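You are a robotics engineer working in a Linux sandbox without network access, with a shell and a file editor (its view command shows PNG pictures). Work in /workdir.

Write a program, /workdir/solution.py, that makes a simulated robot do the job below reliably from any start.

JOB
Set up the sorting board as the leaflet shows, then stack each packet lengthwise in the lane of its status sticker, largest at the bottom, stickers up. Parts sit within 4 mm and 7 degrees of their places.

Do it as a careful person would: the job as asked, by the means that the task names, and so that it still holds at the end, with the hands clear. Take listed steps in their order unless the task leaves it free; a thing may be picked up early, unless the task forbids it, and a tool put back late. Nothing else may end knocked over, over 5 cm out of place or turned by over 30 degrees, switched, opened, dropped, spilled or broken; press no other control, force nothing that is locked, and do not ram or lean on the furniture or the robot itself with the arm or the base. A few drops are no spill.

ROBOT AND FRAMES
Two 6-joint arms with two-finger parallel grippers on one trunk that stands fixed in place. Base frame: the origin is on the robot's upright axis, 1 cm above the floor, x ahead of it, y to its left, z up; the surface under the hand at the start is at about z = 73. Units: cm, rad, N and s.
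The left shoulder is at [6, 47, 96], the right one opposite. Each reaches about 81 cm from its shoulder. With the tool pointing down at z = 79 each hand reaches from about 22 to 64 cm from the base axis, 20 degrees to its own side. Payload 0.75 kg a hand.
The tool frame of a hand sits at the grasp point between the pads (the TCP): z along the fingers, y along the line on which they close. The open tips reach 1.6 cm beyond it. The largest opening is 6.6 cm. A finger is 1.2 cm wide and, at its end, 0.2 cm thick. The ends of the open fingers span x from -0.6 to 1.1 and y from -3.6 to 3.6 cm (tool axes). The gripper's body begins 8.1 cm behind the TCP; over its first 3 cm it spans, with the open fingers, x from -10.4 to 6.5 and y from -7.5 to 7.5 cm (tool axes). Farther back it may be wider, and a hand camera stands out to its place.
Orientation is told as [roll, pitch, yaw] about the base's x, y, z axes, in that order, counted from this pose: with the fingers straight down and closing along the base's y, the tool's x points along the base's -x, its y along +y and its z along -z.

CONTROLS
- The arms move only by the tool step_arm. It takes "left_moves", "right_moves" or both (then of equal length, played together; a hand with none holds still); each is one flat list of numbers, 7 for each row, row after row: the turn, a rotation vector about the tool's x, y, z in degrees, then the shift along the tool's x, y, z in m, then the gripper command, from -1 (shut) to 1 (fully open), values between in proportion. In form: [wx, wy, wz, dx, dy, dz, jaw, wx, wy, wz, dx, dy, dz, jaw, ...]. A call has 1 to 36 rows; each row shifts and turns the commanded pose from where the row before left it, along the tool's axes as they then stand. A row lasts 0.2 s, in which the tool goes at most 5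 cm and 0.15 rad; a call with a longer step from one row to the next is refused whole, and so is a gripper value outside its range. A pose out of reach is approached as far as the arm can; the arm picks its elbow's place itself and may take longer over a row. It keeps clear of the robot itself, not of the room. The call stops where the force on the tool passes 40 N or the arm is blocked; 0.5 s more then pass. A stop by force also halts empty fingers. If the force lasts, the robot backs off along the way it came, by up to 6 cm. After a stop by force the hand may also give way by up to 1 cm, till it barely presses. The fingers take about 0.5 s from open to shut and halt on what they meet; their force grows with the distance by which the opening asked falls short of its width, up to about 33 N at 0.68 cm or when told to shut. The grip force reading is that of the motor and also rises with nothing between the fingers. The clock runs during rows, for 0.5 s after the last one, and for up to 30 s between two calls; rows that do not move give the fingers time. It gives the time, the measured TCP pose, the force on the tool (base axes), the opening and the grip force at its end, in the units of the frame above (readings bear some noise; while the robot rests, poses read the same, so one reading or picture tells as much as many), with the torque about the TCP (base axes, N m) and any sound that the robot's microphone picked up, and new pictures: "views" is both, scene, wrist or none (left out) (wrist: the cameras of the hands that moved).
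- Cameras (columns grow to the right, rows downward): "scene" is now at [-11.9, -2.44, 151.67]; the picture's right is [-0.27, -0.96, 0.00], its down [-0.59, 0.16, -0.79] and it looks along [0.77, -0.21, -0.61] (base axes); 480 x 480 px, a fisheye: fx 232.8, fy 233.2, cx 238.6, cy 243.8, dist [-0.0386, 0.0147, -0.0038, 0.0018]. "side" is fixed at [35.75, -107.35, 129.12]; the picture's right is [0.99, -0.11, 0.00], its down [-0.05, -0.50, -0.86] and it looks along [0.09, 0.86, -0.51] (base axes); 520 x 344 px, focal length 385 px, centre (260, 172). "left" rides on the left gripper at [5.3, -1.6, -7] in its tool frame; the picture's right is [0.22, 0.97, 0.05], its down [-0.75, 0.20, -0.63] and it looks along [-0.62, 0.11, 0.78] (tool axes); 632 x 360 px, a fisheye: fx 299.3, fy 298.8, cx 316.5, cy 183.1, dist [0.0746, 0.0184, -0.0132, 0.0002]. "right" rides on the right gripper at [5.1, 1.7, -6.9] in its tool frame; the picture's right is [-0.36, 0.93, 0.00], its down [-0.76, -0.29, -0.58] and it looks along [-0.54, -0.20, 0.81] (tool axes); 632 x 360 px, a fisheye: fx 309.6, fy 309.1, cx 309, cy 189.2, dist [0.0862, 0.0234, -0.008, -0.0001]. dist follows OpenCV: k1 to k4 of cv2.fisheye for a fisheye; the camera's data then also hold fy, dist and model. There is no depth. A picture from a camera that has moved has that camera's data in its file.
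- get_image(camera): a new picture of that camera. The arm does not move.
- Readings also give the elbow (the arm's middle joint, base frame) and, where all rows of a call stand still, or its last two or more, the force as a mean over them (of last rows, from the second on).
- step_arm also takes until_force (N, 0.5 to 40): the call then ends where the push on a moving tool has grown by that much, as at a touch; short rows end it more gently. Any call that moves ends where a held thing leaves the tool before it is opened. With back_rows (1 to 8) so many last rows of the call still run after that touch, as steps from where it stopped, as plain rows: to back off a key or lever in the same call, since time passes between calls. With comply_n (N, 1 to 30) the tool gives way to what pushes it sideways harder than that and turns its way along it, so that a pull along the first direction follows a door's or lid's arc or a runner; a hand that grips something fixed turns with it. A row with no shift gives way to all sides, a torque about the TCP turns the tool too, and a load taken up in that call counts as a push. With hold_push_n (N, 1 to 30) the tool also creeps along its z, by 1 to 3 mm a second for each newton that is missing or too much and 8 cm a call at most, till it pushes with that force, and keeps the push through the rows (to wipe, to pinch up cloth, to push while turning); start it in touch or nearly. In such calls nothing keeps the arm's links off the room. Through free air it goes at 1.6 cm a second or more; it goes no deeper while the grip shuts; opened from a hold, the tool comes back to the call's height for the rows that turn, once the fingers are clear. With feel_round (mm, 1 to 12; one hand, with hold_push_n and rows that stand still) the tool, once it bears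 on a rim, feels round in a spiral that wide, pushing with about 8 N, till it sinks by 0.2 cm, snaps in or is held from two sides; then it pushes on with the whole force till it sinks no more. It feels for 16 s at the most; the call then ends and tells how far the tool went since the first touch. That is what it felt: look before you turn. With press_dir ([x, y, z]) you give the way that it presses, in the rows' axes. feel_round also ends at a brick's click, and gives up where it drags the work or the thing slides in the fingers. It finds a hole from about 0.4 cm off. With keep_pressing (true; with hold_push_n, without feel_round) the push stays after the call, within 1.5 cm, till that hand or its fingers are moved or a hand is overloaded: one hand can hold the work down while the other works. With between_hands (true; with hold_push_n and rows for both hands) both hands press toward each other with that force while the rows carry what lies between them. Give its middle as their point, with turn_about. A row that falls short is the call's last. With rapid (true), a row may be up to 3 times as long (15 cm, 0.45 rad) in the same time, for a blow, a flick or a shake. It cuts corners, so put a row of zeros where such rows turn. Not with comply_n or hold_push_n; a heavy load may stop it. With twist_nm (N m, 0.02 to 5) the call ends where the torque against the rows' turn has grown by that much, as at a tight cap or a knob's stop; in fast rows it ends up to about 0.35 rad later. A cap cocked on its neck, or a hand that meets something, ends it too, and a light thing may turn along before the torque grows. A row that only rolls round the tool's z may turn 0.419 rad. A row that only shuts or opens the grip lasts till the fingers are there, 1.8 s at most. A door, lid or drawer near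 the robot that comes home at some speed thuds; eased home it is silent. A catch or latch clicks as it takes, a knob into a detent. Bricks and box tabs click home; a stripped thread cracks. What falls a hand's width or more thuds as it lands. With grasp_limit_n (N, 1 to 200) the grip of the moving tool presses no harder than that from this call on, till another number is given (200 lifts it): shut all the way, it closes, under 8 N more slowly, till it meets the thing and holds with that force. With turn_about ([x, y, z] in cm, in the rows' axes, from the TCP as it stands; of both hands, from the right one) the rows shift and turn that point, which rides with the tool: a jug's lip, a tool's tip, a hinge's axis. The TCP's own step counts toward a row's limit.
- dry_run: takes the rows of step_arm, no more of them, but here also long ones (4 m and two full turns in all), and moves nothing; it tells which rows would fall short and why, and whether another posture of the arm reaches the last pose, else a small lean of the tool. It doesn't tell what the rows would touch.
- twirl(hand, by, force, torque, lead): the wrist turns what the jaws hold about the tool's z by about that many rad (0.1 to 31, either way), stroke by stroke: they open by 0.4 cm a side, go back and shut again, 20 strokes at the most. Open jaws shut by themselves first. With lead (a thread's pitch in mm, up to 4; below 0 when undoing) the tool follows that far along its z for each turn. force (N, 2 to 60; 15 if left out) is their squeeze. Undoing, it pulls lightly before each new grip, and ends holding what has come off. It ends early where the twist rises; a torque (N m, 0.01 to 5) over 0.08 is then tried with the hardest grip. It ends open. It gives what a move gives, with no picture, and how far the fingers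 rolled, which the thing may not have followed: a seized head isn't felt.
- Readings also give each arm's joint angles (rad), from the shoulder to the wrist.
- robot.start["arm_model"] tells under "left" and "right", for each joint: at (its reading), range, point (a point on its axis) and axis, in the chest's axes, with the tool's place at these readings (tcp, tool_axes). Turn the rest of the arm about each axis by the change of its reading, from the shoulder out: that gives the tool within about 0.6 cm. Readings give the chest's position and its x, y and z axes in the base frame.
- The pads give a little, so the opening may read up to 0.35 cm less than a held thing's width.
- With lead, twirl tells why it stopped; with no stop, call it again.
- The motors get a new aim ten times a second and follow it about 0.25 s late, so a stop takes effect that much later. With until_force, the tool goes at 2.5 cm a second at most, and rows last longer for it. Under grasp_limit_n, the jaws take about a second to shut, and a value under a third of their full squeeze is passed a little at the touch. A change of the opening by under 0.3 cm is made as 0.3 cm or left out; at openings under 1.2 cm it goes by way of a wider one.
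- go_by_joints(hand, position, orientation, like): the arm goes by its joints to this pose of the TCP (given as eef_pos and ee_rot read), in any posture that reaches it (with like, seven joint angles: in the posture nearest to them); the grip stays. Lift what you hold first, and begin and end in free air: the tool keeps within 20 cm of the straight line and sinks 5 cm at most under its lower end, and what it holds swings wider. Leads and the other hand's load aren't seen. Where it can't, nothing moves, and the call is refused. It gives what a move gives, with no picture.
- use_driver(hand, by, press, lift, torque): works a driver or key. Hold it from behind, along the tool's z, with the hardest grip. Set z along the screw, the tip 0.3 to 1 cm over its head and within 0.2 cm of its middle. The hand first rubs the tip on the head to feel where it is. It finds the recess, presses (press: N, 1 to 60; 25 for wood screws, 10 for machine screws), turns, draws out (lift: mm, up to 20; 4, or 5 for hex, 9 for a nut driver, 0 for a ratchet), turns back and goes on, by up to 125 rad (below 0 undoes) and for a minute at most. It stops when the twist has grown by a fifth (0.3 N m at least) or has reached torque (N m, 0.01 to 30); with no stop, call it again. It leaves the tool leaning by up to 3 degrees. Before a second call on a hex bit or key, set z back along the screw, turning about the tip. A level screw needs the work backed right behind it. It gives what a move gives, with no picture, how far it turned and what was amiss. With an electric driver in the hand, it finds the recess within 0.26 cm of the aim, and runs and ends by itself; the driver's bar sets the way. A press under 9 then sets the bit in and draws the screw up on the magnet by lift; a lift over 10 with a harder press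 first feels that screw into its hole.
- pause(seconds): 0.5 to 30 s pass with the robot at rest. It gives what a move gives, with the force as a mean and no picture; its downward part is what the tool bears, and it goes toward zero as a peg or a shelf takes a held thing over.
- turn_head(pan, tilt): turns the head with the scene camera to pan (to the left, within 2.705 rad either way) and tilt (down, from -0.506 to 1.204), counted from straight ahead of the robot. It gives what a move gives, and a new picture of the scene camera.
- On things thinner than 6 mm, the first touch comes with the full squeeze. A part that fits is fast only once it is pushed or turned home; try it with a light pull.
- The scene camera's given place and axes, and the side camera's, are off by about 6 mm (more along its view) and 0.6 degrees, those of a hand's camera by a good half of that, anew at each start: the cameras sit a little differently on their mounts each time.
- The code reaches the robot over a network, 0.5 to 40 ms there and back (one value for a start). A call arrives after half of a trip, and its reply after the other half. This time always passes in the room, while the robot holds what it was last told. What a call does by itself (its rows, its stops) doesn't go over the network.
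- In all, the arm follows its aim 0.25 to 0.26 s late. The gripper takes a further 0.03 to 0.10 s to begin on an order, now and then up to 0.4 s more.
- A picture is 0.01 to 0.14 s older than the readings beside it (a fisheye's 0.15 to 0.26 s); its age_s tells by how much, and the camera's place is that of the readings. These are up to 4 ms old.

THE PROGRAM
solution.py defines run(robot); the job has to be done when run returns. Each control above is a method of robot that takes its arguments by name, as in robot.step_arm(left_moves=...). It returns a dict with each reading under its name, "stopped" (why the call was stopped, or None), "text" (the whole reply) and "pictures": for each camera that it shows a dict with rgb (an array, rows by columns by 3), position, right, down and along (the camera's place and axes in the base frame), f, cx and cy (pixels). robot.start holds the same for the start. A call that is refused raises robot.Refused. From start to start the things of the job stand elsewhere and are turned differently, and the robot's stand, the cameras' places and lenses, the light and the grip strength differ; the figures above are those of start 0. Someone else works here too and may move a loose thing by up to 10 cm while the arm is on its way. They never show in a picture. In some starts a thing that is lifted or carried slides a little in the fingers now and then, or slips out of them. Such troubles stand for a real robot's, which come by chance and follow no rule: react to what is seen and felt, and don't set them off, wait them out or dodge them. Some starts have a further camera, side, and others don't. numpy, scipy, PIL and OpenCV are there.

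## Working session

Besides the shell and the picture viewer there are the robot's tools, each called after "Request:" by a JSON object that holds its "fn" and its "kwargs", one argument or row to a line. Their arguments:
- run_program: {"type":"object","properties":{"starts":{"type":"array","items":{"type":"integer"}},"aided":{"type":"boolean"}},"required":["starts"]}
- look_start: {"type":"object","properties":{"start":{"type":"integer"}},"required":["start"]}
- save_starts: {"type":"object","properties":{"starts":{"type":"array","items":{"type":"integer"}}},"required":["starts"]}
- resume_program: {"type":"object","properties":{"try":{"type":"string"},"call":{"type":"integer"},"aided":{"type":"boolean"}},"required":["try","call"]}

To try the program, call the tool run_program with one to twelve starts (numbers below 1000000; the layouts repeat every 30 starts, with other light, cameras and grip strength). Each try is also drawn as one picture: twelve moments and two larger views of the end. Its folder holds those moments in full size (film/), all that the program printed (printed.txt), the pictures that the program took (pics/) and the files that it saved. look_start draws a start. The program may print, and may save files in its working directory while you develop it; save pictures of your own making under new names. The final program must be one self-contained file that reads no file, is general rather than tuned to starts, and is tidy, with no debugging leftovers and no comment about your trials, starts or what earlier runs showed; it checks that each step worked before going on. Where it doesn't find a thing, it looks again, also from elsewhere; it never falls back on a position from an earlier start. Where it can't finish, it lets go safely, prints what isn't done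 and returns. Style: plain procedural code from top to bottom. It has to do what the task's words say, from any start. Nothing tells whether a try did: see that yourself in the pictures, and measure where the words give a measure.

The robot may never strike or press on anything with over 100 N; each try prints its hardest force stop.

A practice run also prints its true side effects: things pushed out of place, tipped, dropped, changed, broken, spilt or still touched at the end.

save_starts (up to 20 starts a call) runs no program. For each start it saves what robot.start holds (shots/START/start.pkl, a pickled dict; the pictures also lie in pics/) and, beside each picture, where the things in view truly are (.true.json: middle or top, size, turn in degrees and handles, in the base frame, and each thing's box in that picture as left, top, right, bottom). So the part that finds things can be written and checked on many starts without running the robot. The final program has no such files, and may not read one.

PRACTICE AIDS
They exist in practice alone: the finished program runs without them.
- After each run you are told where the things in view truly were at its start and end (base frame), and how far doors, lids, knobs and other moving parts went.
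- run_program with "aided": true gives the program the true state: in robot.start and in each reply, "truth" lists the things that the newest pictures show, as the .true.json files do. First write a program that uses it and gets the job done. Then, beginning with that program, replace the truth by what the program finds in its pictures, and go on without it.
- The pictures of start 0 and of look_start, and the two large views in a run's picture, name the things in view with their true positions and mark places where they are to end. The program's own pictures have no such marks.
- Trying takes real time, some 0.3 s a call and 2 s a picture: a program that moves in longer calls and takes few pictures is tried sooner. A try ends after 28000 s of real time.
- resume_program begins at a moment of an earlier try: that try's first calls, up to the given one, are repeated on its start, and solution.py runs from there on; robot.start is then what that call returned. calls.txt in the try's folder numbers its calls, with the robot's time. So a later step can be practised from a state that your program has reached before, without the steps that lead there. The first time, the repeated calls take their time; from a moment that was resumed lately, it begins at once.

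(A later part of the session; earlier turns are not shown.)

View /workdir/v/a.png

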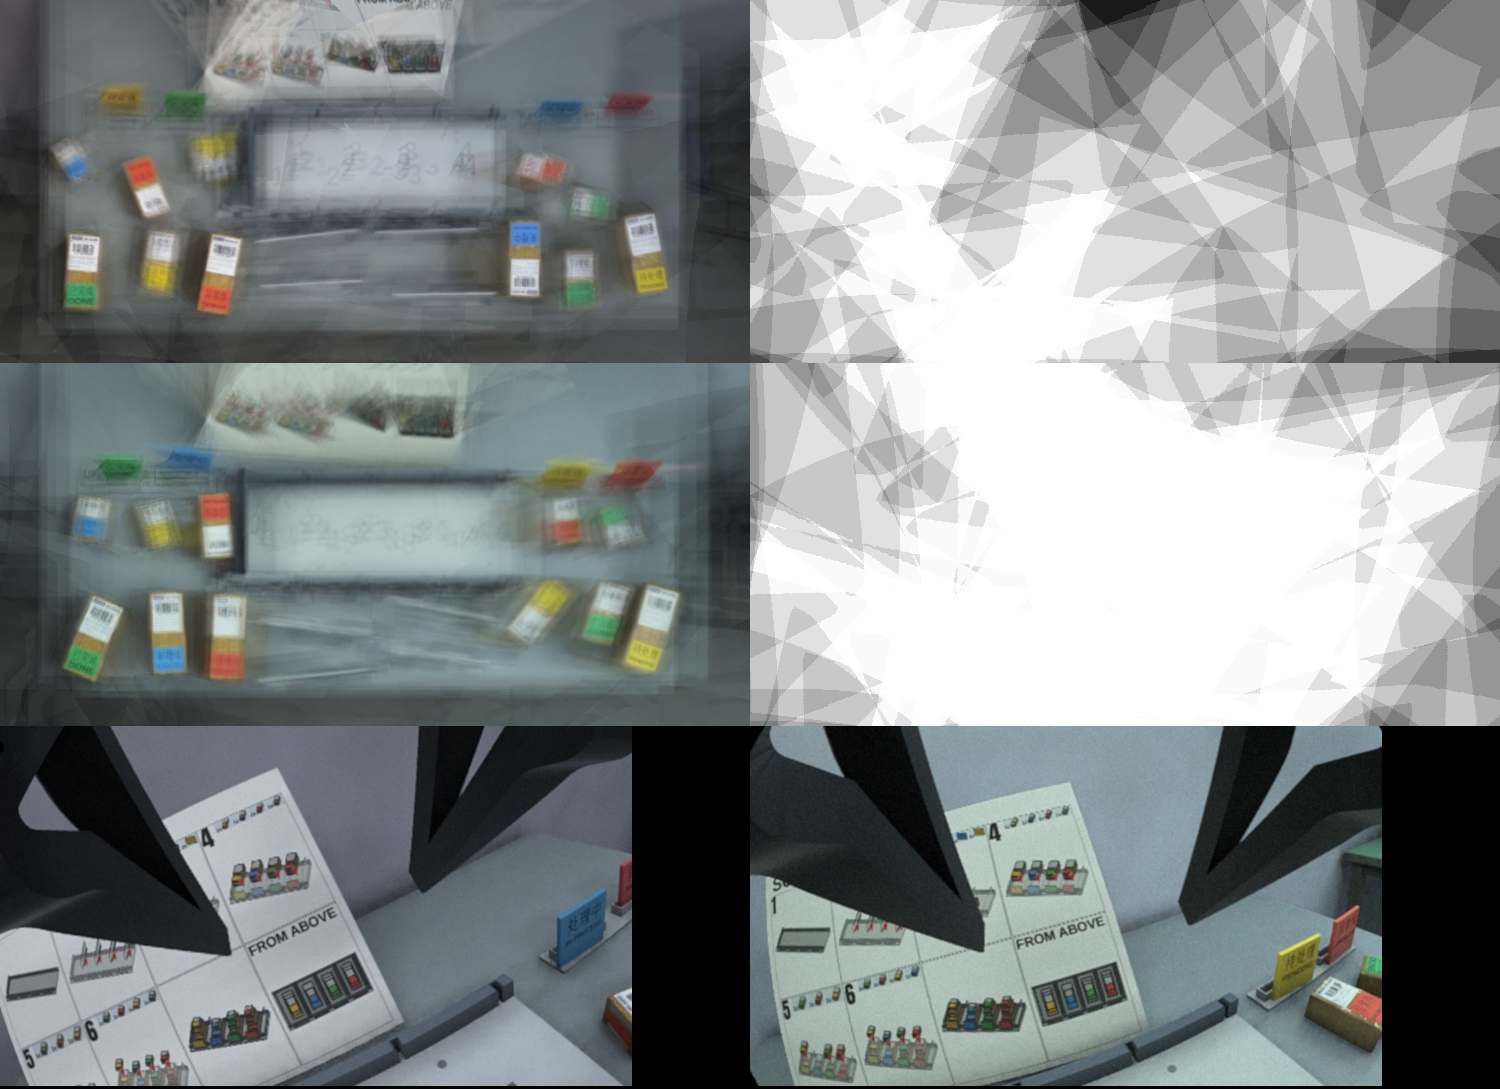

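```bash
cd /workdir && ls && wc -l src/*.py && cat build.sh lib.py dev.py dbg1.py
```

```text
bm.py
build.sh
dbg1.py
dev.py
digits.pkl
fits.pkl
jaws.pkl
lib.py
m1.py
m2.py
m3.py
m4.py
m5.py
m6.py
m7.py
masks.pkl
par.pkl
pics
runs
shots
solution.py
src
start0
up.py
v
  153 src/10_geometry.py
  127 src/20_edges.py
   63 src/25_models.py
  101 src/30_arm.py
  172 src/40_motion.py
  222 src/50_calibrate.py
   34 src/kin0.py
  872 total
cd /workdir; cat src/[0-9]*.py $1 > solution.py; python3 -c "import solution"
import glob as _g
for _f in sorted(_g.glob('/workdir/src/[0-9]*.py')): exec(compile(open(_f).read(),_f,'exec'))
from dev import truth,start,save,grid
import pickle,json,glob,time
np.set_printoptions(precision=3,suppress=True,linewidth=170)
def draw(view,items,s=2,flip=True,gamma=0.7,label=None):
    im=(255*(view['rgb']/255)**gamma).astype(np.uint8); im[view['free']==0]//=np.array([1,2,2],np.uint8)
    im=cv2.resize(im,None,fx=s,fy=s,interpolation=cv2.INTER_CUBIC)
    for px,col in items:
        for u in (px+.5)*s-.5:
            u=np.round(u).astype(int)
            if 0<=u[0]<im.shape[1] and 0<=u[1]<im.shape[0]: im[u[1]:u[1]+1+(s>1),u[0]:u[0]+1+(s>1)]=col
    im=np.ascontiguousarray(im[::-1,::-1]) if flip else im
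    if label: cv2.putText(im,label,(5,18),0,0.55,(255,255,0),2)
    return im
def plane(view,T,x0,x1,y0,y1,res,scale=1):
    a,b=np.meshgrid(np.arange(x1,x0,-res),np.arange(y1,y0,-res),indexing='ij')
    px=project(view,apply(T,np.stack([a,b,a*0],-1)*scale))
    return sample(view['rgb'],px,cv2.INTER_CUBIC),in_sight(view,px)
import json,glob,pickle,numpy as np,cv2
def truth(s):
    T={}
    for f in glob.glob(f'shots/{s}/pics/*.true.json'):
        for t in json.load(open(f))['things']:
            T[(t['name'],tuple(t['centre']))]=t
    return list(T.values())
def start(s): return pickle.load(open(f'shots/{s}/start.pkl','rb'))
def proj(c,P):
    P=np.asarray(P,float); R=np.array([c['right'],c['down'],c['along']])
    q=(P-np.array(c['position']))@R.T
    if c.get('model')=='fisheye':
        r=np.hypot(q[...,0],q[...,1])+1e-12; th=np.arctan2(r,q[...,2]); k=c['dist']
        d=th*(1+k[0]*th**2+k[1]*th**4+k[2]*th**6+k[3]*th**8)/r
    else: d=1/q[...,2]
    return np.stack([c['cx']+c['f']*d*q[...,0],c['cy']+c.get('fy',c['f'])*d*q[...,1]],-1)
def ortho(c,z,x0,x1,y0,y1,res):
    X,Y=np.meshgrid(np.arange(x1,x0,-res),np.arange(y1,y0,-res),indexing='ij')
    uv=proj(c,np.stack([X,Y,X*0+z],-1)).astype(np.float32)
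    return cv2.remap(c['rgb'],uv[...,0],uv[...,1],cv2.INTER_CUBIC)
def save(n,im): cv2.imwrite(n,np.ascontiguousarray(im[...,::-1]) if im.ndim==3 else im)
def grid(ims,n):
    h=max(i.shape[0] for i in ims); w=max(i.shape[1] for i in ims)
    out=np.zeros((h*((len(ims)+n-1)//n),w*n,3),np.uint8)
    for k,i in enumerate(ims): out[k//n*h:k//n*h+i.shape[0],k%n*w:k%n*w+i.shape[1]]=i if i.ndim==3 else i[...,None]
    return out
import pickle,time
def slim(v): return {**v,'rgb':v['rgb'].astype(np.uint8),'slopes':{}}
def run(robot):
    global fit_board_in_view
    o=open('o.txt','w'); f0=fit_board_in_view; cv=[]
    def fit_board_in_view(w,v,*a):
        f=f0(w,v,*a); print(v['hand'][0],'%.2f/%d'%(f['support'],f['count']),end=' ',file=o); cv.append(v); return f
    w=make_world(robot); ok=get_bearings(w)
    print('\n',ok,calibrate(w).round(1),w['board'][:3,3].round(2),w['scale'],table_height(w),time.process_time(),file=o)
    views=survey_table(w)
    for a in w['arms'].values(): park(w,a)
    head=head_view(w,0,.9)
    arm=w['arms']['left' if w['board'][1,3]>8 else 'right']; leaf=[]
    P=viewpoints(arm,apply(w['board'],[(15,-6,8)]),(24,32),3000,70); P=P[np.argsort(-(P[:,:3,:3]@SIGHT)@[.8,0,-.6]-.3*P[:,1,1])]
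    for T in [T for T in P[:30] if is_clear(arm,T,obstacles(w),2)][:2]: travel(w,arm,T); leaf.append(hand_view(w,arm))
    del w['robot']; w['reading'].pop('pictures',0)
    pickle.dump(dict(w=w,views=[slim(v) for v in views],head=slim(head),leaf=[slim(v) for v in leaf],cal=[slim(locate_view(w['arms'][v['hand']],v)) for v in cv]),open('log.pkl','wb')); o.close()
```

```bash
cd /workdir && cat src/10_geometry.py src/20_edges.py src/25_models.py
```

```text
"""Sets up the sorting board (dividers, signs) and stacks the packets in their lanes.

Lengths are in cm, angles in rad, poses are 4 x 4 matrices in the base frame.
"""
import itertools

import cv2
import numpy as np
from scipy.spatial.transform import Rotation

X, Y, Z = np.eye(3)
DEG = np.pi / 180
CORNERS = np.array(list(itertools.product((-0.5, 0.5), repeat=3)))


# ---------------------------------------------------------------- geometry

def turn(vector):
    return cv2.Rodrigues(np.asarray(vector, float))[0]


def turn_of(matrix):
    return Rotation.from_matrix(matrix[:3, :3]).as_rotvec()


def pose(place=(0, 0, 0), axes=None):
    T = np.eye(4)
    T[:3, 3] = place
    if axes is not None:
        T[:3, :3] = axes
    return T


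def inverse(T):
    return pose(-T[:3, :3].T @ T[:3, 3], T[:3, :3].T)


def apply(T, points):
    return np.asarray(points, float) @ T[:3, :3].T + T[:3, 3]


def shifted(T, shift):
    return pose(shift) @ T


def twisted(T, twist):
    """T shifted by twist[:3] and turned about its own origin by twist[3:]."""
    return pose(T[:3, 3] + twist[:3], turn(twist[3:6]) @ T[:3, :3])


def twist_between(A, B):
    return np.r_[B[:3, 3] - A[:3, 3], turn_of(B[:3, :3] @ A[:3, :3].T)]


def unit(v):
    return v / (np.linalg.norm(v, axis=-1, keepdims=True) + 1e-12)


def heading(T):
    return np.arctan2(T[1, 0], T[0, 0])


def block(x0, x1, y0, y1, z0, z1):
    """A box as (pose of its middle, size)."""
    low, high = np.array([x0, y0, z0], float), np.array([x1, y1, z1], float)
    return pose((low + high) / 2), np.abs(high - low)


def placed(boxes, T, scale):
    return [(T @ pose(B[:3, 3] * scale, B[:3, :3]), size * scale) for B, size in boxes]


def hidden(eye, points, boxes, margin=-0.02):
    """Which points have one of the boxes between themselves and the eye."""
    out = np.zeros(len(points), bool)
    for T, size in boxes:
        start = (eye - T[:3, 3]) @ T[:3, :3]
        ray = (points - eye) @ T[:3, :3]
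        ray[np.abs(ray) < 1e-9] = 1e-9
        half = np.sign(ray) * (size / 2 + margin)
        enter, leave = ((-half - start) / ray).max(1), ((half - start) / ray).min(1)
        out |= (enter < leave) & (enter < 1) & (leave > 0)
    return out


def corners(box):
    return apply(box[0], CORNERS * box[1])


def gaps(pieces, boxes):
    """Distance (a lower bound; negative in overlap) of each convex piece of 8 corners from each box."""
    frames, half = np.array([b[0] for b in boxes]), np.array([b[1] for b in boxes]) / 2
    local = (pieces[:, None] - frames[:, None, :3, 3]) @ frames[:, :3, :3]
    gap = (np.maximum(local.min(2), -local.max(2)) - half).max(2)
    piece, box = np.nonzero(gap < 2.5)
    near = local[piece, box]
    sides = near[:, [4, 2, 1, 3, 5, 7]] - near[:, [0, 0, 0, 2, 4, 6]]
    axes = np.concatenate([np.cross(sides[:, [0, 0, 0, 1, 1]], sides[:, [1, 2, 3, 2, 4]])]
                          + [np.cross(sides, axis) for axis in (X, Y, Z)], 1)
    axes = unit(axes + 1e-7)
    spans = axes @ near.transpose(0, 2, 1)
    apart = np.maximum(spans.min(2), -spans.max(2)) - (np.abs(axes) * half[box, None]).sum(2)
    gap[piece, box] = np.maximum(gap[piece, box], apart.max(1))
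    return gap


# ---------------------------------------------------------------- cameras

def make_view(picture):
    axes = np.array([picture["right"], picture["down"], picture["along"]], float).T
    rgb = np.ascontiguousarray(picture["rgb"], np.uint8)
    return {"T": pose(picture["position"], Rotation.from_matrix(axes).as_matrix()),
            "focal": np.array([picture["f"], picture.get("fy", picture["f"])], float),
            "centre": np.array([picture["cx"], picture["cy"]], float) - 0.5,
            "lens": np.r_[np.asarray(picture["dist"], float)[::-1], 1.0],
            "rgb": rgb.astype(np.float32), "free": np.ones(rgb.shape[:2], np.uint8), "slopes": {}}


def project(view, points):
    q = (points - view["T"][:3, 3]) @ view["T"][:3, :3]
    radius = np.hypot(q[..., 0], q[..., 1]) + 1e-9
    angle = np.minimum(np.arctan2(radius, q[..., 2]), 1.45)
    stretch = angle * np.polyval(view["lens"], angle ** 2) / radius
    return view["centre"] + view["focal"] * q[..., :2] * stretch[..., None]


def rays(view, pixels):
    q = (np.asarray(pixels, float) - view["centre"]) / view["focal"]
    radius = np.linalg.norm(q, axis=-1, keepdims=True) + 1e-9
    angle = radius
    for _ in range(8):
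        angle = radius / np.polyval(view["lens"], angle ** 2)
    return np.concatenate([q / radius * np.sin(angle), np.cos(angle)], -1) @ view["T"][:3, :3].T


def on_level(view, pixels, height):
    ray, eye = rays(view, pixels), view["T"][:3, 3]
    return eye + ray * ((height - eye[2]) / np.minimum(ray[..., 2:], -0.02))


def sample(image, pixels, how=cv2.INTER_LINEAR):
    flat = np.asarray(pixels, np.float32).reshape(-1, 2)
    grid = np.resize(flat, (len(flat) // 512 + 1, 512, 2))
    values = cv2.remap(image, grid, None, how)
    return values.reshape((-1,) + image.shape[2:])[:len(flat)].reshape(pixels.shape[:-1] + image.shape[2:])


def in_sight(view, pixels, border=3):
    rows, columns = view["free"].shape
    inside = (pixels >= border).all(-1) & (pixels < np.array([columns, rows]) - border - 1).all(-1)
    return inside & (sample(view["free"], pixels, cv2.INTER_NEAREST) > 0)


# ---------------------------------------------------------------- fitting edge models to pictures
# An edge model has one row for each sample: place (3), direction of the edge (3) and the
# direction toward its brighter side (3; zeros where that is not known).

def line(a, b, brighter=(0, 0, 0), step=0.35):
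    a, b = np.array(a, float), np.array(b, float)
    count = max(1, round(np.linalg.norm(b - a) / step))
    share = (np.arange(count)[:, None] + 0.5) / count
    return np.c_[a + share * (b - a), np.tile(np.r_[unit(b - a), brighter], (count, 1))]


def slopes(view, blur):
    """Colour gradients of a picture relative to its local brightness: [d/du rgb], [d/dv rgb]."""
    if blur not in view["slopes"]:
        soft = cv2.GaussianBlur(view["rgb"], (0, 0), blur)
        level = cv2.GaussianBlur(view["rgb"].mean(2), (0, 0), 2 * blur + 1)[..., None] + 25
        gain = np.float32(np.hypot(blur, 1.0) / 8) / level
        view["slopes"][blur] = [cv2.Sobel(soft, -1, 1, 0) * gain, cv2.Sobel(soft, -1, 0, 1) * gain]
    return view["slopes"][blur]


def strength(gradient, polarity):
    """How much colour gradients across an edge look like that edge."""
    return np.where(polarity == 0, np.sqrt((gradient ** 2).mean(-1)), gradient.mean(-1) * polarity)


def edges_in_view(view, edges, T, scale, own, others):
    """The visible samples: indices, places, pixels, normals in the picture and polarities."""
    points, eye = apply(T, edges[:, :3] * scale), view["T"][:3, 3]
    index = np.flatnonzero(in_sight(view, project(view, points)))
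    index = index[~hidden(eye, points[index], placed(own, T, scale))]
    index = index[~hidden(eye, points[index], others, 0.15)]
    points = points[index]
    pixels = project(view, points)
    along = unit(project(view, points + 0.02 * edges[index, 3:6] @ T[:3, :3].T) - pixels)
    normal = along[:, ::-1] * [1, -1]
    toward = project(view, points + 0.02 * edges[index, 6:9] @ T[:3, :3].T) - pixels
    return index, points, pixels, normal, np.sign(np.round((toward * normal).sum(1), 6))


def flow(view, points, origin, modes):
    """Pixel motion of points for each mode (shift, turn about the origin, growth)."""
    arm = (points - origin)[:, None]
    motion = modes[:, :3] + np.cross(modes[:, 3:6], arm) + modes[:, 6:] * arm
    return (project(view, points[:, None] + 0.001 * motion) - project(view, points)[:, None]) / 0.001


def edge_candidates(view, pixels, normal, polarity, reach):
    """Offsets along the normals, and strengths, of the edges near each sample."""
    steps = np.arange(-reach - 2.0, reach + 2.1)
    path = pixels[:, None] + steps[:, None] * normal[:, None]
    side = (normal[:, ::-1] * [1, -1])[:, None]
    profile = sum(sample(view["rgb"], path + s * side) for s in (-1.3, 0, 1.3)) / 3
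    free = in_sight(view, path, 1)
    slope = strength((profile[:, 2:] - profile[:, :-2]) / 2, polarity[:, None])
    before, peak, after = slope[:, :-2], slope[:, 1:-1], slope[:, 2:]
    level = (profile[:, 4:] + profile[:, :-4]).mean(2) / 2 + 25
    power = np.where((peak > before) & (peak >= after) & (peak > 0) & free[:, 4:] & free[:, :-4], peak / level, 0)
    offset = steps[2:-2] + np.clip(0.5 * (after - before) / np.maximum(2 * peak - before - after, 1e-6), -1, 1)
    return offset, power


def search_edges(views, edges, T, scale, modes, own, others, centre):
    """The mix of modes that lays the model best on the pictures' edges, by a narrowing search."""
    random = np.random.default_rng(0)
    seen = []
    for view in views:
        _, points, pixels, normal, polarity = edges_in_view(view, edges, T, scale, own, others)
        some = random.permutation(len(points))[:220]
        if len(some) >= 8:
            seen.append((view, pixels[some], normal[some].astype(np.float32), polarity[some].astype(np.float32),
                         flow(view, points[some], T[:3, 3], modes)))
    if not seen:
        return centre
    motion = np.concatenate([s[4] for s in seen])
    metric = np.einsum("nmk,nlk->ml", motion, motion) / len(motion)
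    spread = np.sqrt(np.trace(metric))
    mixes = np.r_[centre[None], 1.2 * random.normal(size=(2500 if spread > 12 else 900, len(modes)))]
    for blur in [b for b in (6, 4, 2.5, 1.5) if b < max(spread / 2, 2)] + [0.8]:
        score = np.zeros(len(mixes))
        for view, pixels, normal, polarity, motion in seen:
            where = pixels + np.tensordot(mixes - centre, motion, (1, 1))
            du, dv = (sample(s, where) for s in slopes(view, blur))
            power = strength(du * normal[:, :1] + dv * normal[:, 1:], polarity)
            score += np.where(in_sight(view, where), power / (np.abs(power) + 0.08), 0.15).sum(1)
        score = score / sum(len(s[1]) for s in seen) - 0.002 * (mixes ** 2).sum(1)
        best = mixes[np.argsort(-score)[:20]]
        stride = np.linalg.cholesky(np.linalg.inv(metric / (0.6 * blur) ** 2 + 6 * np.eye(len(modes))))
        mixes = np.r_[best, np.repeat(best, 25, 0) + random.normal(size=(500, len(modes))) @ stride.T]
    return best[0]


def fit_edges(views, edges, T, scale, modes, own=(), others=(), search=True):
    """Fits a model that may move by a mix of modes (each row is one standard deviation)."""
    modes = np.pad(modes, ((0, 0), (0, 7 - modes.shape[1])))
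    mix = np.zeros(len(modes))
    if search:
        mix = search_edges(views, edges, T, scale, modes, own, others, mix)
    fit = {"T": T, "scale": scale, "support": 0.0, "count": 0, "information": np.zeros((7, 7)), "mix": mix}
    for reach, widths in ((6, (2.5, 2, 1.5)), (4, (1.5, 1.2, 1.0)), (3, (0.9, 0.8))):
        now, size = twisted(T, mix @ modes), scale * (1 + mix @ modes[:, 6])
        parts = []
        for view in views:
            _, points, pixels, normal, polarity = edges_in_view(view, edges, now, size, own, others)
            if len(points):
                motion = np.einsum("nmk,nk->nm", flow(view, points, now[:3, 3], np.eye(7)), normal)
                parts.append((motion,) + edge_candidates(view, pixels, normal, polarity, reach))
        if sum(len(p[0]) for p in parts) < 8:
            return fit
        motion, offset, power = (np.concatenate(p) for p in zip(*parts))
        rate, trust, base = motion @ modes.T, power ** 2 / (power ** 2 + 0.04 ** 2), mix
        rows = np.arange(len(rate))
        for width in widths:
            miss = offset - (rate @ (mix - base))[:, None]
            weight = trust * np.exp(-0.5 * (miss / width) ** 2)
            pick = (weight * (power + 0.05) ** 0.5).argmax(1)
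            miss, weight = miss[rows, pick], weight[rows, pick]
            mix = mix + np.linalg.solve((rate.T * weight) @ rate + np.eye(len(mix)), (rate.T * weight) @ miss - mix)
    return {"T": twisted(T, mix @ modes), "scale": scale * (1 + mix @ modes[:, 6]), "support": weight.mean(),
            "count": len(weight), "information": (motion.T * weight) @ motion, "mix": mix}


def modes_about(pivot, origin, twists):
    """Twists about a pivot, told as twists about another origin."""
    return np.c_[twists[:, :3] + np.cross(twists[:, 3:6], origin - pivot), twists[:, 3:]]


# ---------------------------------------------------------------- the kit
# All sizes are those of a kit of scale 1. The board's frame lies in the middle of its floor,
# x along the lanes and away from the signs, y to the left.

LANES = (15.0, 5.0, -5.0, -15.0)
SLOTS = (10.0, 0.0, -10.0, -20.0)
PLATE, RAIL_TOP, POCKET_X, POCKET_TOP = 0.6, 1.95, -9.87, 1.37
BOARD_BOXES = ([block(-10.65, 9.2, -21.5, 21.5, -PLATE, 0), block(-8, 8, 20.02, 20.6, 0, 4.1)]
               + [block(8 * s, 9.2 * s, -21.5, 21.5, 0, RAIL_TOP) for s in (1, -1)]
               + [block(-10.5, -9.2, y - 3.58, y + 3.58, 0, POCKET_TOP) for y in LANES])
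# Outlines of the lane numbers: the lane's y, then x and y of each corner in 0.01 cm.
NUMERALS = (
    (15, [169, 23, 126, 90, 108, 105, 74, 101, 112, 34, 105, 23, -114, 23, -124, 31, -124, 102, -133, 109, -164,
          108, -170, 101, -169, -115, -159, -123, -135, -123, -125, -116, -124, -54, -109, -43, 165, -41, 171,
          -21]),
    (5, [159, 70, 144, 90, 121, 106, 92, 116, 81, 112, 79, 57, 117, 31, 125, -5, 119, -25, 105, -39, 70, -45, 48,
          -38, 27, -23, -33, 46, -91, 101, -130, 121, -167, 120, -173, 111, -170, -111, -162, -116, -133, -116,
          -121, -110, -121, 29, -115, 39, -96, 32, -21, -55, 29, -98, 70, -110, 92, -110, 126, -100, 155, -74, 172,
          -28, 174, 20]),
    (-5, [172, 27, 162, 64, 148, 88, 124, 108, 91, 117, 84, 110, 81, 64, 116, 36, 124, 16, 124, -9, 110, -31, 81,
          -43, 52, -36, 32, -11, 26, 35, -14, 39, -21, 32, -24, -8, -36, -35, -62, -50, -93, -48, -112, -33, -123,
          -6, -118, 32, -75, 70, -79, 117, -93, 124, -131, 106, -158, 76, -171, 34, -171, -28, -165, -54, -149, -84,
          -128, -103, -105, -112, -62, -115, -35, -105, -16, -88, 5, -50, 46, -98, 71, -106, 100, -106, 131, -95,
          158, -68, 172, -21]),
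    (-15, [97, -24, -46, -24, -54, -10, -51, 67, -46, 72, -30, 67, 85, -8]),
    (-15, [171, -21, 162, -8, -40, 125, -56, 131, -90, 131, -99, 125, -99, -18, -111, -26, -165, -28, -170, -34,
          -170, -79, -160, -88, -108, -89, -99, -99, -96, -130, -60, -134, -53, -126, -53, -98, -41, -88, 165, -86,
          171, -78]),
)


def board_edges():
    edges = []
    for lane, outline in NUMERALS:
        points = np.pad(np.reshape(outline, (-1, 2)) / 100, ((0, 0), (0, 1))) + lane * Y
        edges += [line(a, b, np.cross(b - a, Z)) for a, b in zip(points, np.roll(points, -1, 0))]
    for s in (1, -1):
        inner, outer = 7.99 * s, 9.195 * s
        for y in SLOTS:
            edges += [line((inner, y + 0.7, 0), (inner, y + 9.3, 0), (-s, 0, -1), 0.45)]
            edges += [line((x, y + 0.7, RAIL_TOP), (x, y + 9.3, RAIL_TOP), step=0.45) for x in (inner, outer)]
            edges += [line((8.15 * s, y + 0.39 * e, RAIL_TOP), (8.85 * s, y + 0.39 * e, RAIL_TOP), e * Y, 0.2)
                      for e in (1, -1)]
        for y in (21.49, -21.49):
            edges += [line((inner, y, RAIL_TOP), (outer, y, RAIL_TOP))]
            edges += [line((x, y, 0.2), (x, y, 1.8)) for x in (inner, outer)]
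        edges += [line((inner, y, 2.2), (inner, y, 3.9)) for y in (20.02, 20.6)]
    edges += [line((-7, 20.02, 0), (7, 20.02, 0), (0, -1, -1), 0.45), line((-7, -21.42, 0), (7, -21.42, 0), step=0.6)]
    edges += [line((-7.5, y, 4.1), (7.5, y, 4.1), step=0.6) for y in (20.02, 20.6)]
    edges += [line((-10.65, -21, -PLATE), (-10.65, 21, -PLATE), (-1, 0, -1), 1.0)]
    edges += [line((-9.2, y - 1, 0), (-9.2, y + 1, 0), (-1, 0, -1)) for y in SLOTS[:3]]
    for y in LANES:
        for x, z, brighter in ((-10.5, 0.02, -X - Z), (-10.5, POCKET_TOP, X + Z), (-9.26, POCKET_TOP, -X)):
            edges += [line((x, y - 3.3, z), (x, y + 3.3, z), brighter, 0.45)]
        for e in (1, -1):
            edges += [line((-10.4, y + 3.58 * e, 0), (-9.4, y + 3.58 * e, 0), (0, e, -1)),
                      line((-10.5, y + 3.58 * e, 0.1), (-10.5, y + 3.58 * e, 1.3))]
    return np.concatenate(edges)


BOARD_EDGES = board_edges()
```

```bash
cd /workdir && cat src/30_arm.py src/40_motion.py
```

```text
# ---------------------------------------------------------------- arm kinematics

HANDS = ("left", "right")
SIDE = {"left": 1, "right": -1}
OTHER = {"left": "right", "right": "left"}
JOINT_SENSE = {"left": np.array([-1, 1, 1, -1, 1, -1]), "right": np.ones(6)}
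JOINT_AXES = np.array([Z, Y, Y, Z, Y, Z])
LINKS = np.array([[0, 0, 0], [5.955, 0, 30], [0, 0, 20], [0, 0, 10], [0, 0, 10.48], [0, 0, 9.5]])
JOINT_LOW = np.array([-1.7, -1.0, 0.4, -2.0, 0.2, -3.0])
JOINT_HIGH = np.array([1.7, 1.2, 2.7, 2.0, 2.15, 3.0])
JOINT_SPARE = np.array([0.02, 0.025, 0.08, 0.05, 0.05, 0.08])
FINGERS_DOWN = np.diag([-1.0, 1.0, -1.0])
WIDE = 6.6


def shoulder(hand):
    return np.array([6.0, 47.0 * SIDE[hand], 96.0])


def chain(hand, q):
    """Tool pose, and a point and the direction of each joint's axis."""
    place, axes, points, directions = shoulder(hand), np.eye(3), [], []
    for axis, angle, link in zip(JOINT_AXES, q, LINKS):
        points.append(place)
        directions.append(axes @ axis)
        axes = axes @ turn(axis * angle)
        place = place + axes @ link
    return pose(place, axes), np.array(points), np.array(directions)


def solve(hand, T):
    """Joint angles (elbow up) for one or many tool poses."""
    wrist = T[..., :3, 3] - 19.98 * T[..., :3, 2] - shoulder(hand)
    upper, crank = np.hypot(5.955, 30), np.arctan2(5.955, 30)
    bend = np.arccos(np.clip(((wrist ** 2).sum(-1) - upper ** 2 - 900) / (60 * upper), -1, 1))
    waist = np.arctan2(wrist[..., 1], wrist[..., 0])
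    lift = (np.arctan2(np.hypot(wrist[..., 0], wrist[..., 1]), wrist[..., 2])
            - np.arctan2(30 * np.sin(bend), upper + 30 * np.cos(bend)) - crank)
    forearm = Rotation.from_euler("ZY", np.stack([waist, lift + bend + crank], -1)).as_matrix()
    M = np.swapaxes(forearm, -1, -2) @ T[..., :3, :3]
    return np.stack([waist, lift, bend + crank, np.arctan2(M[..., 1, 2], M[..., 0, 2]),
                     np.arccos(np.clip(M[..., 2, 2], -1, 1)), np.arctan2(M[..., 2, 1], -M[..., 2, 0])], -1)


def reachable(arm, T, spare=0.0):
    q = solve(arm["hand"], T) - arm["offsets"]
    return ((q > JOINT_LOW + spare * JOINT_SPARE) & (q < JOINT_HIGH - spare * JOINT_SPARE)).all(-1)


def lag(q, direction):
    """Where the joints rest relative to their aims after moving in a direction (0: mid-friction)."""
    elbow, forearm = 30.6 * np.sin(q[1] + 0.196), 30 * np.sin(q[1] + q[2])
    lever = elbow + 0.55 * forearm
    middle = np.array([0, 0.555 * lever + 4.1, 0.265 * forearm - 0.7, 0, 0, 0])
    friction = np.array([3.5, 0.335 * lever + 8.7, 0.095 * forearm + 4.8, 3.2, 4.0, 3.4])
    return (middle - direction * friction) / 1000


# ---------------------------------------------------------------- the gripper's shape
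# Sections of a finger: z, x from and to, y from and to (counted outward from the opening).
FINGER = ((1.6, -0.17, 0.81, 0, 0.22), (-2.6, -1.66, 1.68, 0.41, 2.05), (-3.6, -2.0, 2.45, 0.5, 2.45),
          (-4.4, -2.3, 2.85, 0.58, 2.8), (-5.4, -2.5, 2.8, 0.68, 3.0), (-8.1, -2.0, 2.0, 0.7, 3.3))
PINCH = np.array([0.3, 0, 1.1])


def frustum(a, b, side=1, outward=0.0):
    return np.array([(s[1 + i], side * (outward + s[3 + j]), s[0]) for i in (0, 1) for j in (0, 1) for s in (a, b)])


def finger_pieces(opening):
    return np.array([frustum(a, b, side, opening / 2) for a, b in zip(FINGER, FINGER[1:]) for side in (1, -1)])


def gripper_pieces(arm, opening):
    """Convex pieces in the tool's frame: fingers, rail, wrist, bracket, camera and its stalk."""
    x, y, z = arm["camera"][:3, 3]
    boxes = [block(-2.4, 2.4, -7.5, 7.5, -12, -8.1), block(-3.2, 3.2, -3.8, 3.8, -22, -12),
             block(-10.4, -2.4, -2.8, 2.8, -14.5, -8.1), (arm["camera"] @ pose(-0.7 * Z), np.full(3, 1.8)),
             block(2, x, y - 0.5, y + 0.5, z - 1.5, z)]
    return np.concatenate([finger_pieces(opening), [corners(b) for b in boxes]])


def finger_edges(opening):
    edges = []
    for s in (1, -1):
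        y = s * opening / 2
        edges += [line((-0.17, y, 1.6), (-1.8, y + 0.45 * s, -3), -X, 0.2),
                  line((-0.17, y, 1.6), (0.81, y, 1.6), Z, 0.1),
                  line((0.81, y + 0.22 * s, 1.6), (1.54, y + 1.78 * s, -2), s * Y, 0.2)]
    return np.concatenate(edges)


def blank_out(view, pieces, spare):
    """Marks the picture of convex pieces as not to be used."""
    share = np.linspace(0, 1, 5)[:, None, None]
    for piece in pieces:
        points = np.concatenate([piece + share * (piece[np.arange(8) ^ bit] - piece) for bit in (1, 2, 4)])
        cv2.fillConvexPoly(view["free"], cv2.convexHull(project(view, points.reshape(-1, 3)).astype(np.int32)), 0)
    view["free"] = cv2.erode(view["free"], np.ones((2 * spare + 1,) * 2))


# ---------------------------------------------------------------- moving

def read_pose(world, hand):
    reading = world["reading"]
    return pose(reading[hand + "_eef_pos"],
                Rotation.from_euler("xyz", reading[hand + "_ee_rot"]).as_matrix() @ FINGERS_DOWN)


def make_arm(world, hand):
    lens = make_view(world["reading"]["pictures"][hand])
    camera = inverse(read_pose(world, hand)) @ lens["T"]
    return {"hand": hand, "offsets": np.zeros(6), "mounted": camera, "camera": camera, "lens": lens,
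            "aim": read_pose(world, hand), "aim_known": False, "jaw": WIDE, "held": None, "grip": None}


def joints(world, arm):
    return solve(arm["hand"], read_pose(world, arm["hand"])) + arm["offsets"]


def tool(world, arm):
    return chain(arm["hand"], joints(world, arm))[0]


def opening(world, arm):
    return world["reading"][arm["hand"] + "_opening"]


def reset_aim(world, arm):
    """In free air: gives the arm a known commanded pose, where it stands."""
    q = joints(world, arm) - arm["offsets"]
    aim = chain(arm["hand"], q - lag(q, 0))[0]
    angles = Rotation.from_matrix(aim[:3, :3] @ FINGERS_DOWN).as_euler("xyz")
    try:
        world["reading"] = world["robot"].go_by_joints(
            hand=arm["hand"], position=aim[:3, 3].tolist(), orientation=angles.tolist(),
            like=list(world["reading"][arm["hand"] + "_joint angles"]))
    except world["robot"].Refused:
        return
    arm["aim"], arm["aim_known"] = aim, not world["reading"]["stopped"]


def play(world, arm, aims, rest=0, **options):
    """Sends commanded poses as rows. Tells whether the call ran to its end."""
    hand, jaw, rows = arm["hand"], float(np.clip(2 * arm["jaw"] / WIDE - 1, -1, 1)), []
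    for aim in aims:
        first, whole = arm["aim"], twist_between(arm["aim"], aim)
        count = int(max(np.linalg.norm(whole[:3]) / 4.8, np.linalg.norm(whole[3:]) / 0.145)) + 1
        for i in range(1, count + 1):
            step = inverse(arm["aim"]) @ twisted(first, whole * i / count)
            rows.append([*(turn_of(step) / DEG).tolist(), *(step[:3, 3] / 100).tolist(), jaw])
            arm["aim"] = twisted(first, whole * i / count)
    rows += [[0, 0, 0, 0, 0, 0, jaw]] * rest
    for i in range(0, len(rows), 36):
        world["reading"] = world["robot"].step_arm(**{hand + "_moves": sum(rows[i:i + 36], [])}, **options)
        if world["reading"]["stopped"]:
            arm["aim"], arm["aim_known"] = read_pose(world, hand), False
            return False
    return True


def follow(world, arm, path, rest=0, **options):
    """Moves through true joint angles, aiming ahead of each joint by its friction."""
    before = joints(world, arm) - arm["offsets"]
    aims, direction = [], np.zeros(6)
    for q in np.array(path) - arm["offsets"]:
        moving = np.abs(q - before) > 0.0007
        turned = np.where(moving, np.sign(q - before), direction)
        if not aims and len(path) > 1:
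            aims.append(before - lag(before, 0.7 * turned))
        aims.append(q - lag(q, turned))
        before, direction = np.where(moving, q, before), turned
    return play(world, arm, [chain(arm["hand"], q)[0] for q in aims], rest, **options)


def straight(arm, first, last, step):
    whole = twist_between(first, last)
    count = int(max(np.linalg.norm(whole[:3]), 20 * np.linalg.norm(whole[3:])) / step) + 1
    path = solve(arm["hand"], np.array([twisted(first, whole * (i + 1) / count) for i in range(count)]))
    return list(np.clip(path, JOINT_LOW - 0.08 + arm["offsets"], JOINT_HIGH + 0.015 + arm["offsets"]))


def glide(world, arm, goal, step=1.0, rest=0):
    return follow(world, arm, straight(arm, tool(world, arm), goal, step), rest)


def settle(world, arm, goal, points, tolerance, tries=5):
    """Corrects until the given points of the tool lie within the tolerance (x, y, z) of their goal."""
    for attempt in range(tries + 1):
        if (np.abs(apply(goal, points) - apply(tool(world, arm), points)) < tolerance).all():
            return True
        if attempt == tries or not glide(world, arm, goal):
            return False


def set_jaws(world, arm, width, **options):
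    arm["jaw"] = width
    return play(world, arm, [], 2, **options)


def load_pieces(world, arm, width):
    """The gripper with what it holds, in the tool's frame."""
    boxes = placed(arm["held"]["boxes"], arm["grip"], world["scale"]) if arm["held"] else []
    return np.concatenate([gripper_pieces(arm, width)] + [corners(b)[None] for b in boxes])


def arm_boxes(world, arm):
    T, points, _ = chain(arm["hand"], joints(world, arm))
    boxes = placed([block(-3, 7, -6, 6, -8, 1.6), block(-10.4, 7, -7.5, 7.5, -15, -8), block(-4, 4, -4, 4, -24, -15)],
                   T, 1)
    for a, b in ((points[1], points[2]), (points[2], points[4])):
        along = unit(b - a)
        across = unit(np.cross(Z, points[4] - points[1]))
        boxes.append((pose((a + b) / 2, np.c_[along, across, np.cross(along, across)]), np.array([38.0, 10, 10])))
    return boxes


def kit_boxes(world, without=None):
    boxes = placed(BOARD_BOXES, world["board"], world["scale"])
    for part in world["parts"]:
        if part is not without and part["T"] is not None:
            boxes += placed(part["boxes"], part["T"], world["scale"])
    return boxes


def table_height(world):
    return world["board"][2, 3] - PLATE * world["scale"]


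def obstacles(world, without=None):
    """The kit, the table, the leaflet's slope and the robot's own platform."""
    leaflet = world["board"] @ pose((9.6 * world["scale"], 0, 0), turn(LEAFLET_LEAN * Y)) @ pose((5, 0, 16))
    clutter = 0 if world["surveyed"] else 8
    return kit_boxes(world, without) + [block(10, 120, -120, 120, 60, table_height(world) + clutter),
                                        (leaflet, np.array([10.0, 50, 32])), block(-30, 17, -62, 62, 70, 85)]


def route(world, arm, goal):
    """A path in the joints to the goal: the direct one, or the lowest raised one that keeps clear."""
    hand, first, last = arm["hand"], joints(world, arm), solve(arm["hand"], goal)
    boxes = obstacles(world, arm["held"]) + arm_boxes(world, world["arms"][OTHER[hand]])
    pieces = load_pieces(world, arm, max(opening(world, arm), arm["jaw"]))
    options = []
    for rise, fold in ((0, 0), (0.05, 0), (0.1, 0), (0.16, 0), (0.25, 0), (0.35, 0.15), (0.55, 0.3), (0.8, 0.6)):
        stops = [first, last]
        if rise:
            stops[1:1] = [q + [0, -rise, fold, 0, min(rise - fold, 2.05 - q[4]), 0] for q in stops]
        path = [first]
        for a, b in zip(stops, stops[1:]):
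            poses = [chain(hand, a + (b - a) * s)[0] for s in np.linspace(0, 1, 5)]
            steps = np.array([twist_between(A, B) for A, B in zip(poses, poses[1:])])
            count = int(np.maximum(np.linalg.norm(steps[:, :3], axis=1) / 2.2,
                                   np.linalg.norm(steps[:, 3:], axis=1) / 0.09).sum()) + 2
            path += [a + (b - a) * s * s * (3 - 2 * s) for s in np.arange(1, count + 1) / count]
        clear = np.array([gaps(apply(chain(hand, q)[0], pieces), boxes).min() for q in path])
        options.append((clear.min(), -rise, path[1:]))
        if clear.min() > min(1.8, clear[0] - 0.15, clear[-1] - 0.15):
            return path[1:]
    return max(options, key=lambda option: option[:2])[2]


def travel(world, arm, goal):
    if not arm["aim_known"]:
        reset_aim(world, arm)
    return follow(world, arm, route(world, arm, goal), 1)


def park(world, arm):
    goal = pose((32, 62 * SIDE[arm["hand"]], 104), FINGERS_DOWN)
    if np.linalg.norm(tool(world, arm)[:3, 3] - goal[:3, 3]) > 5:
        travel(world, arm, goal)
```

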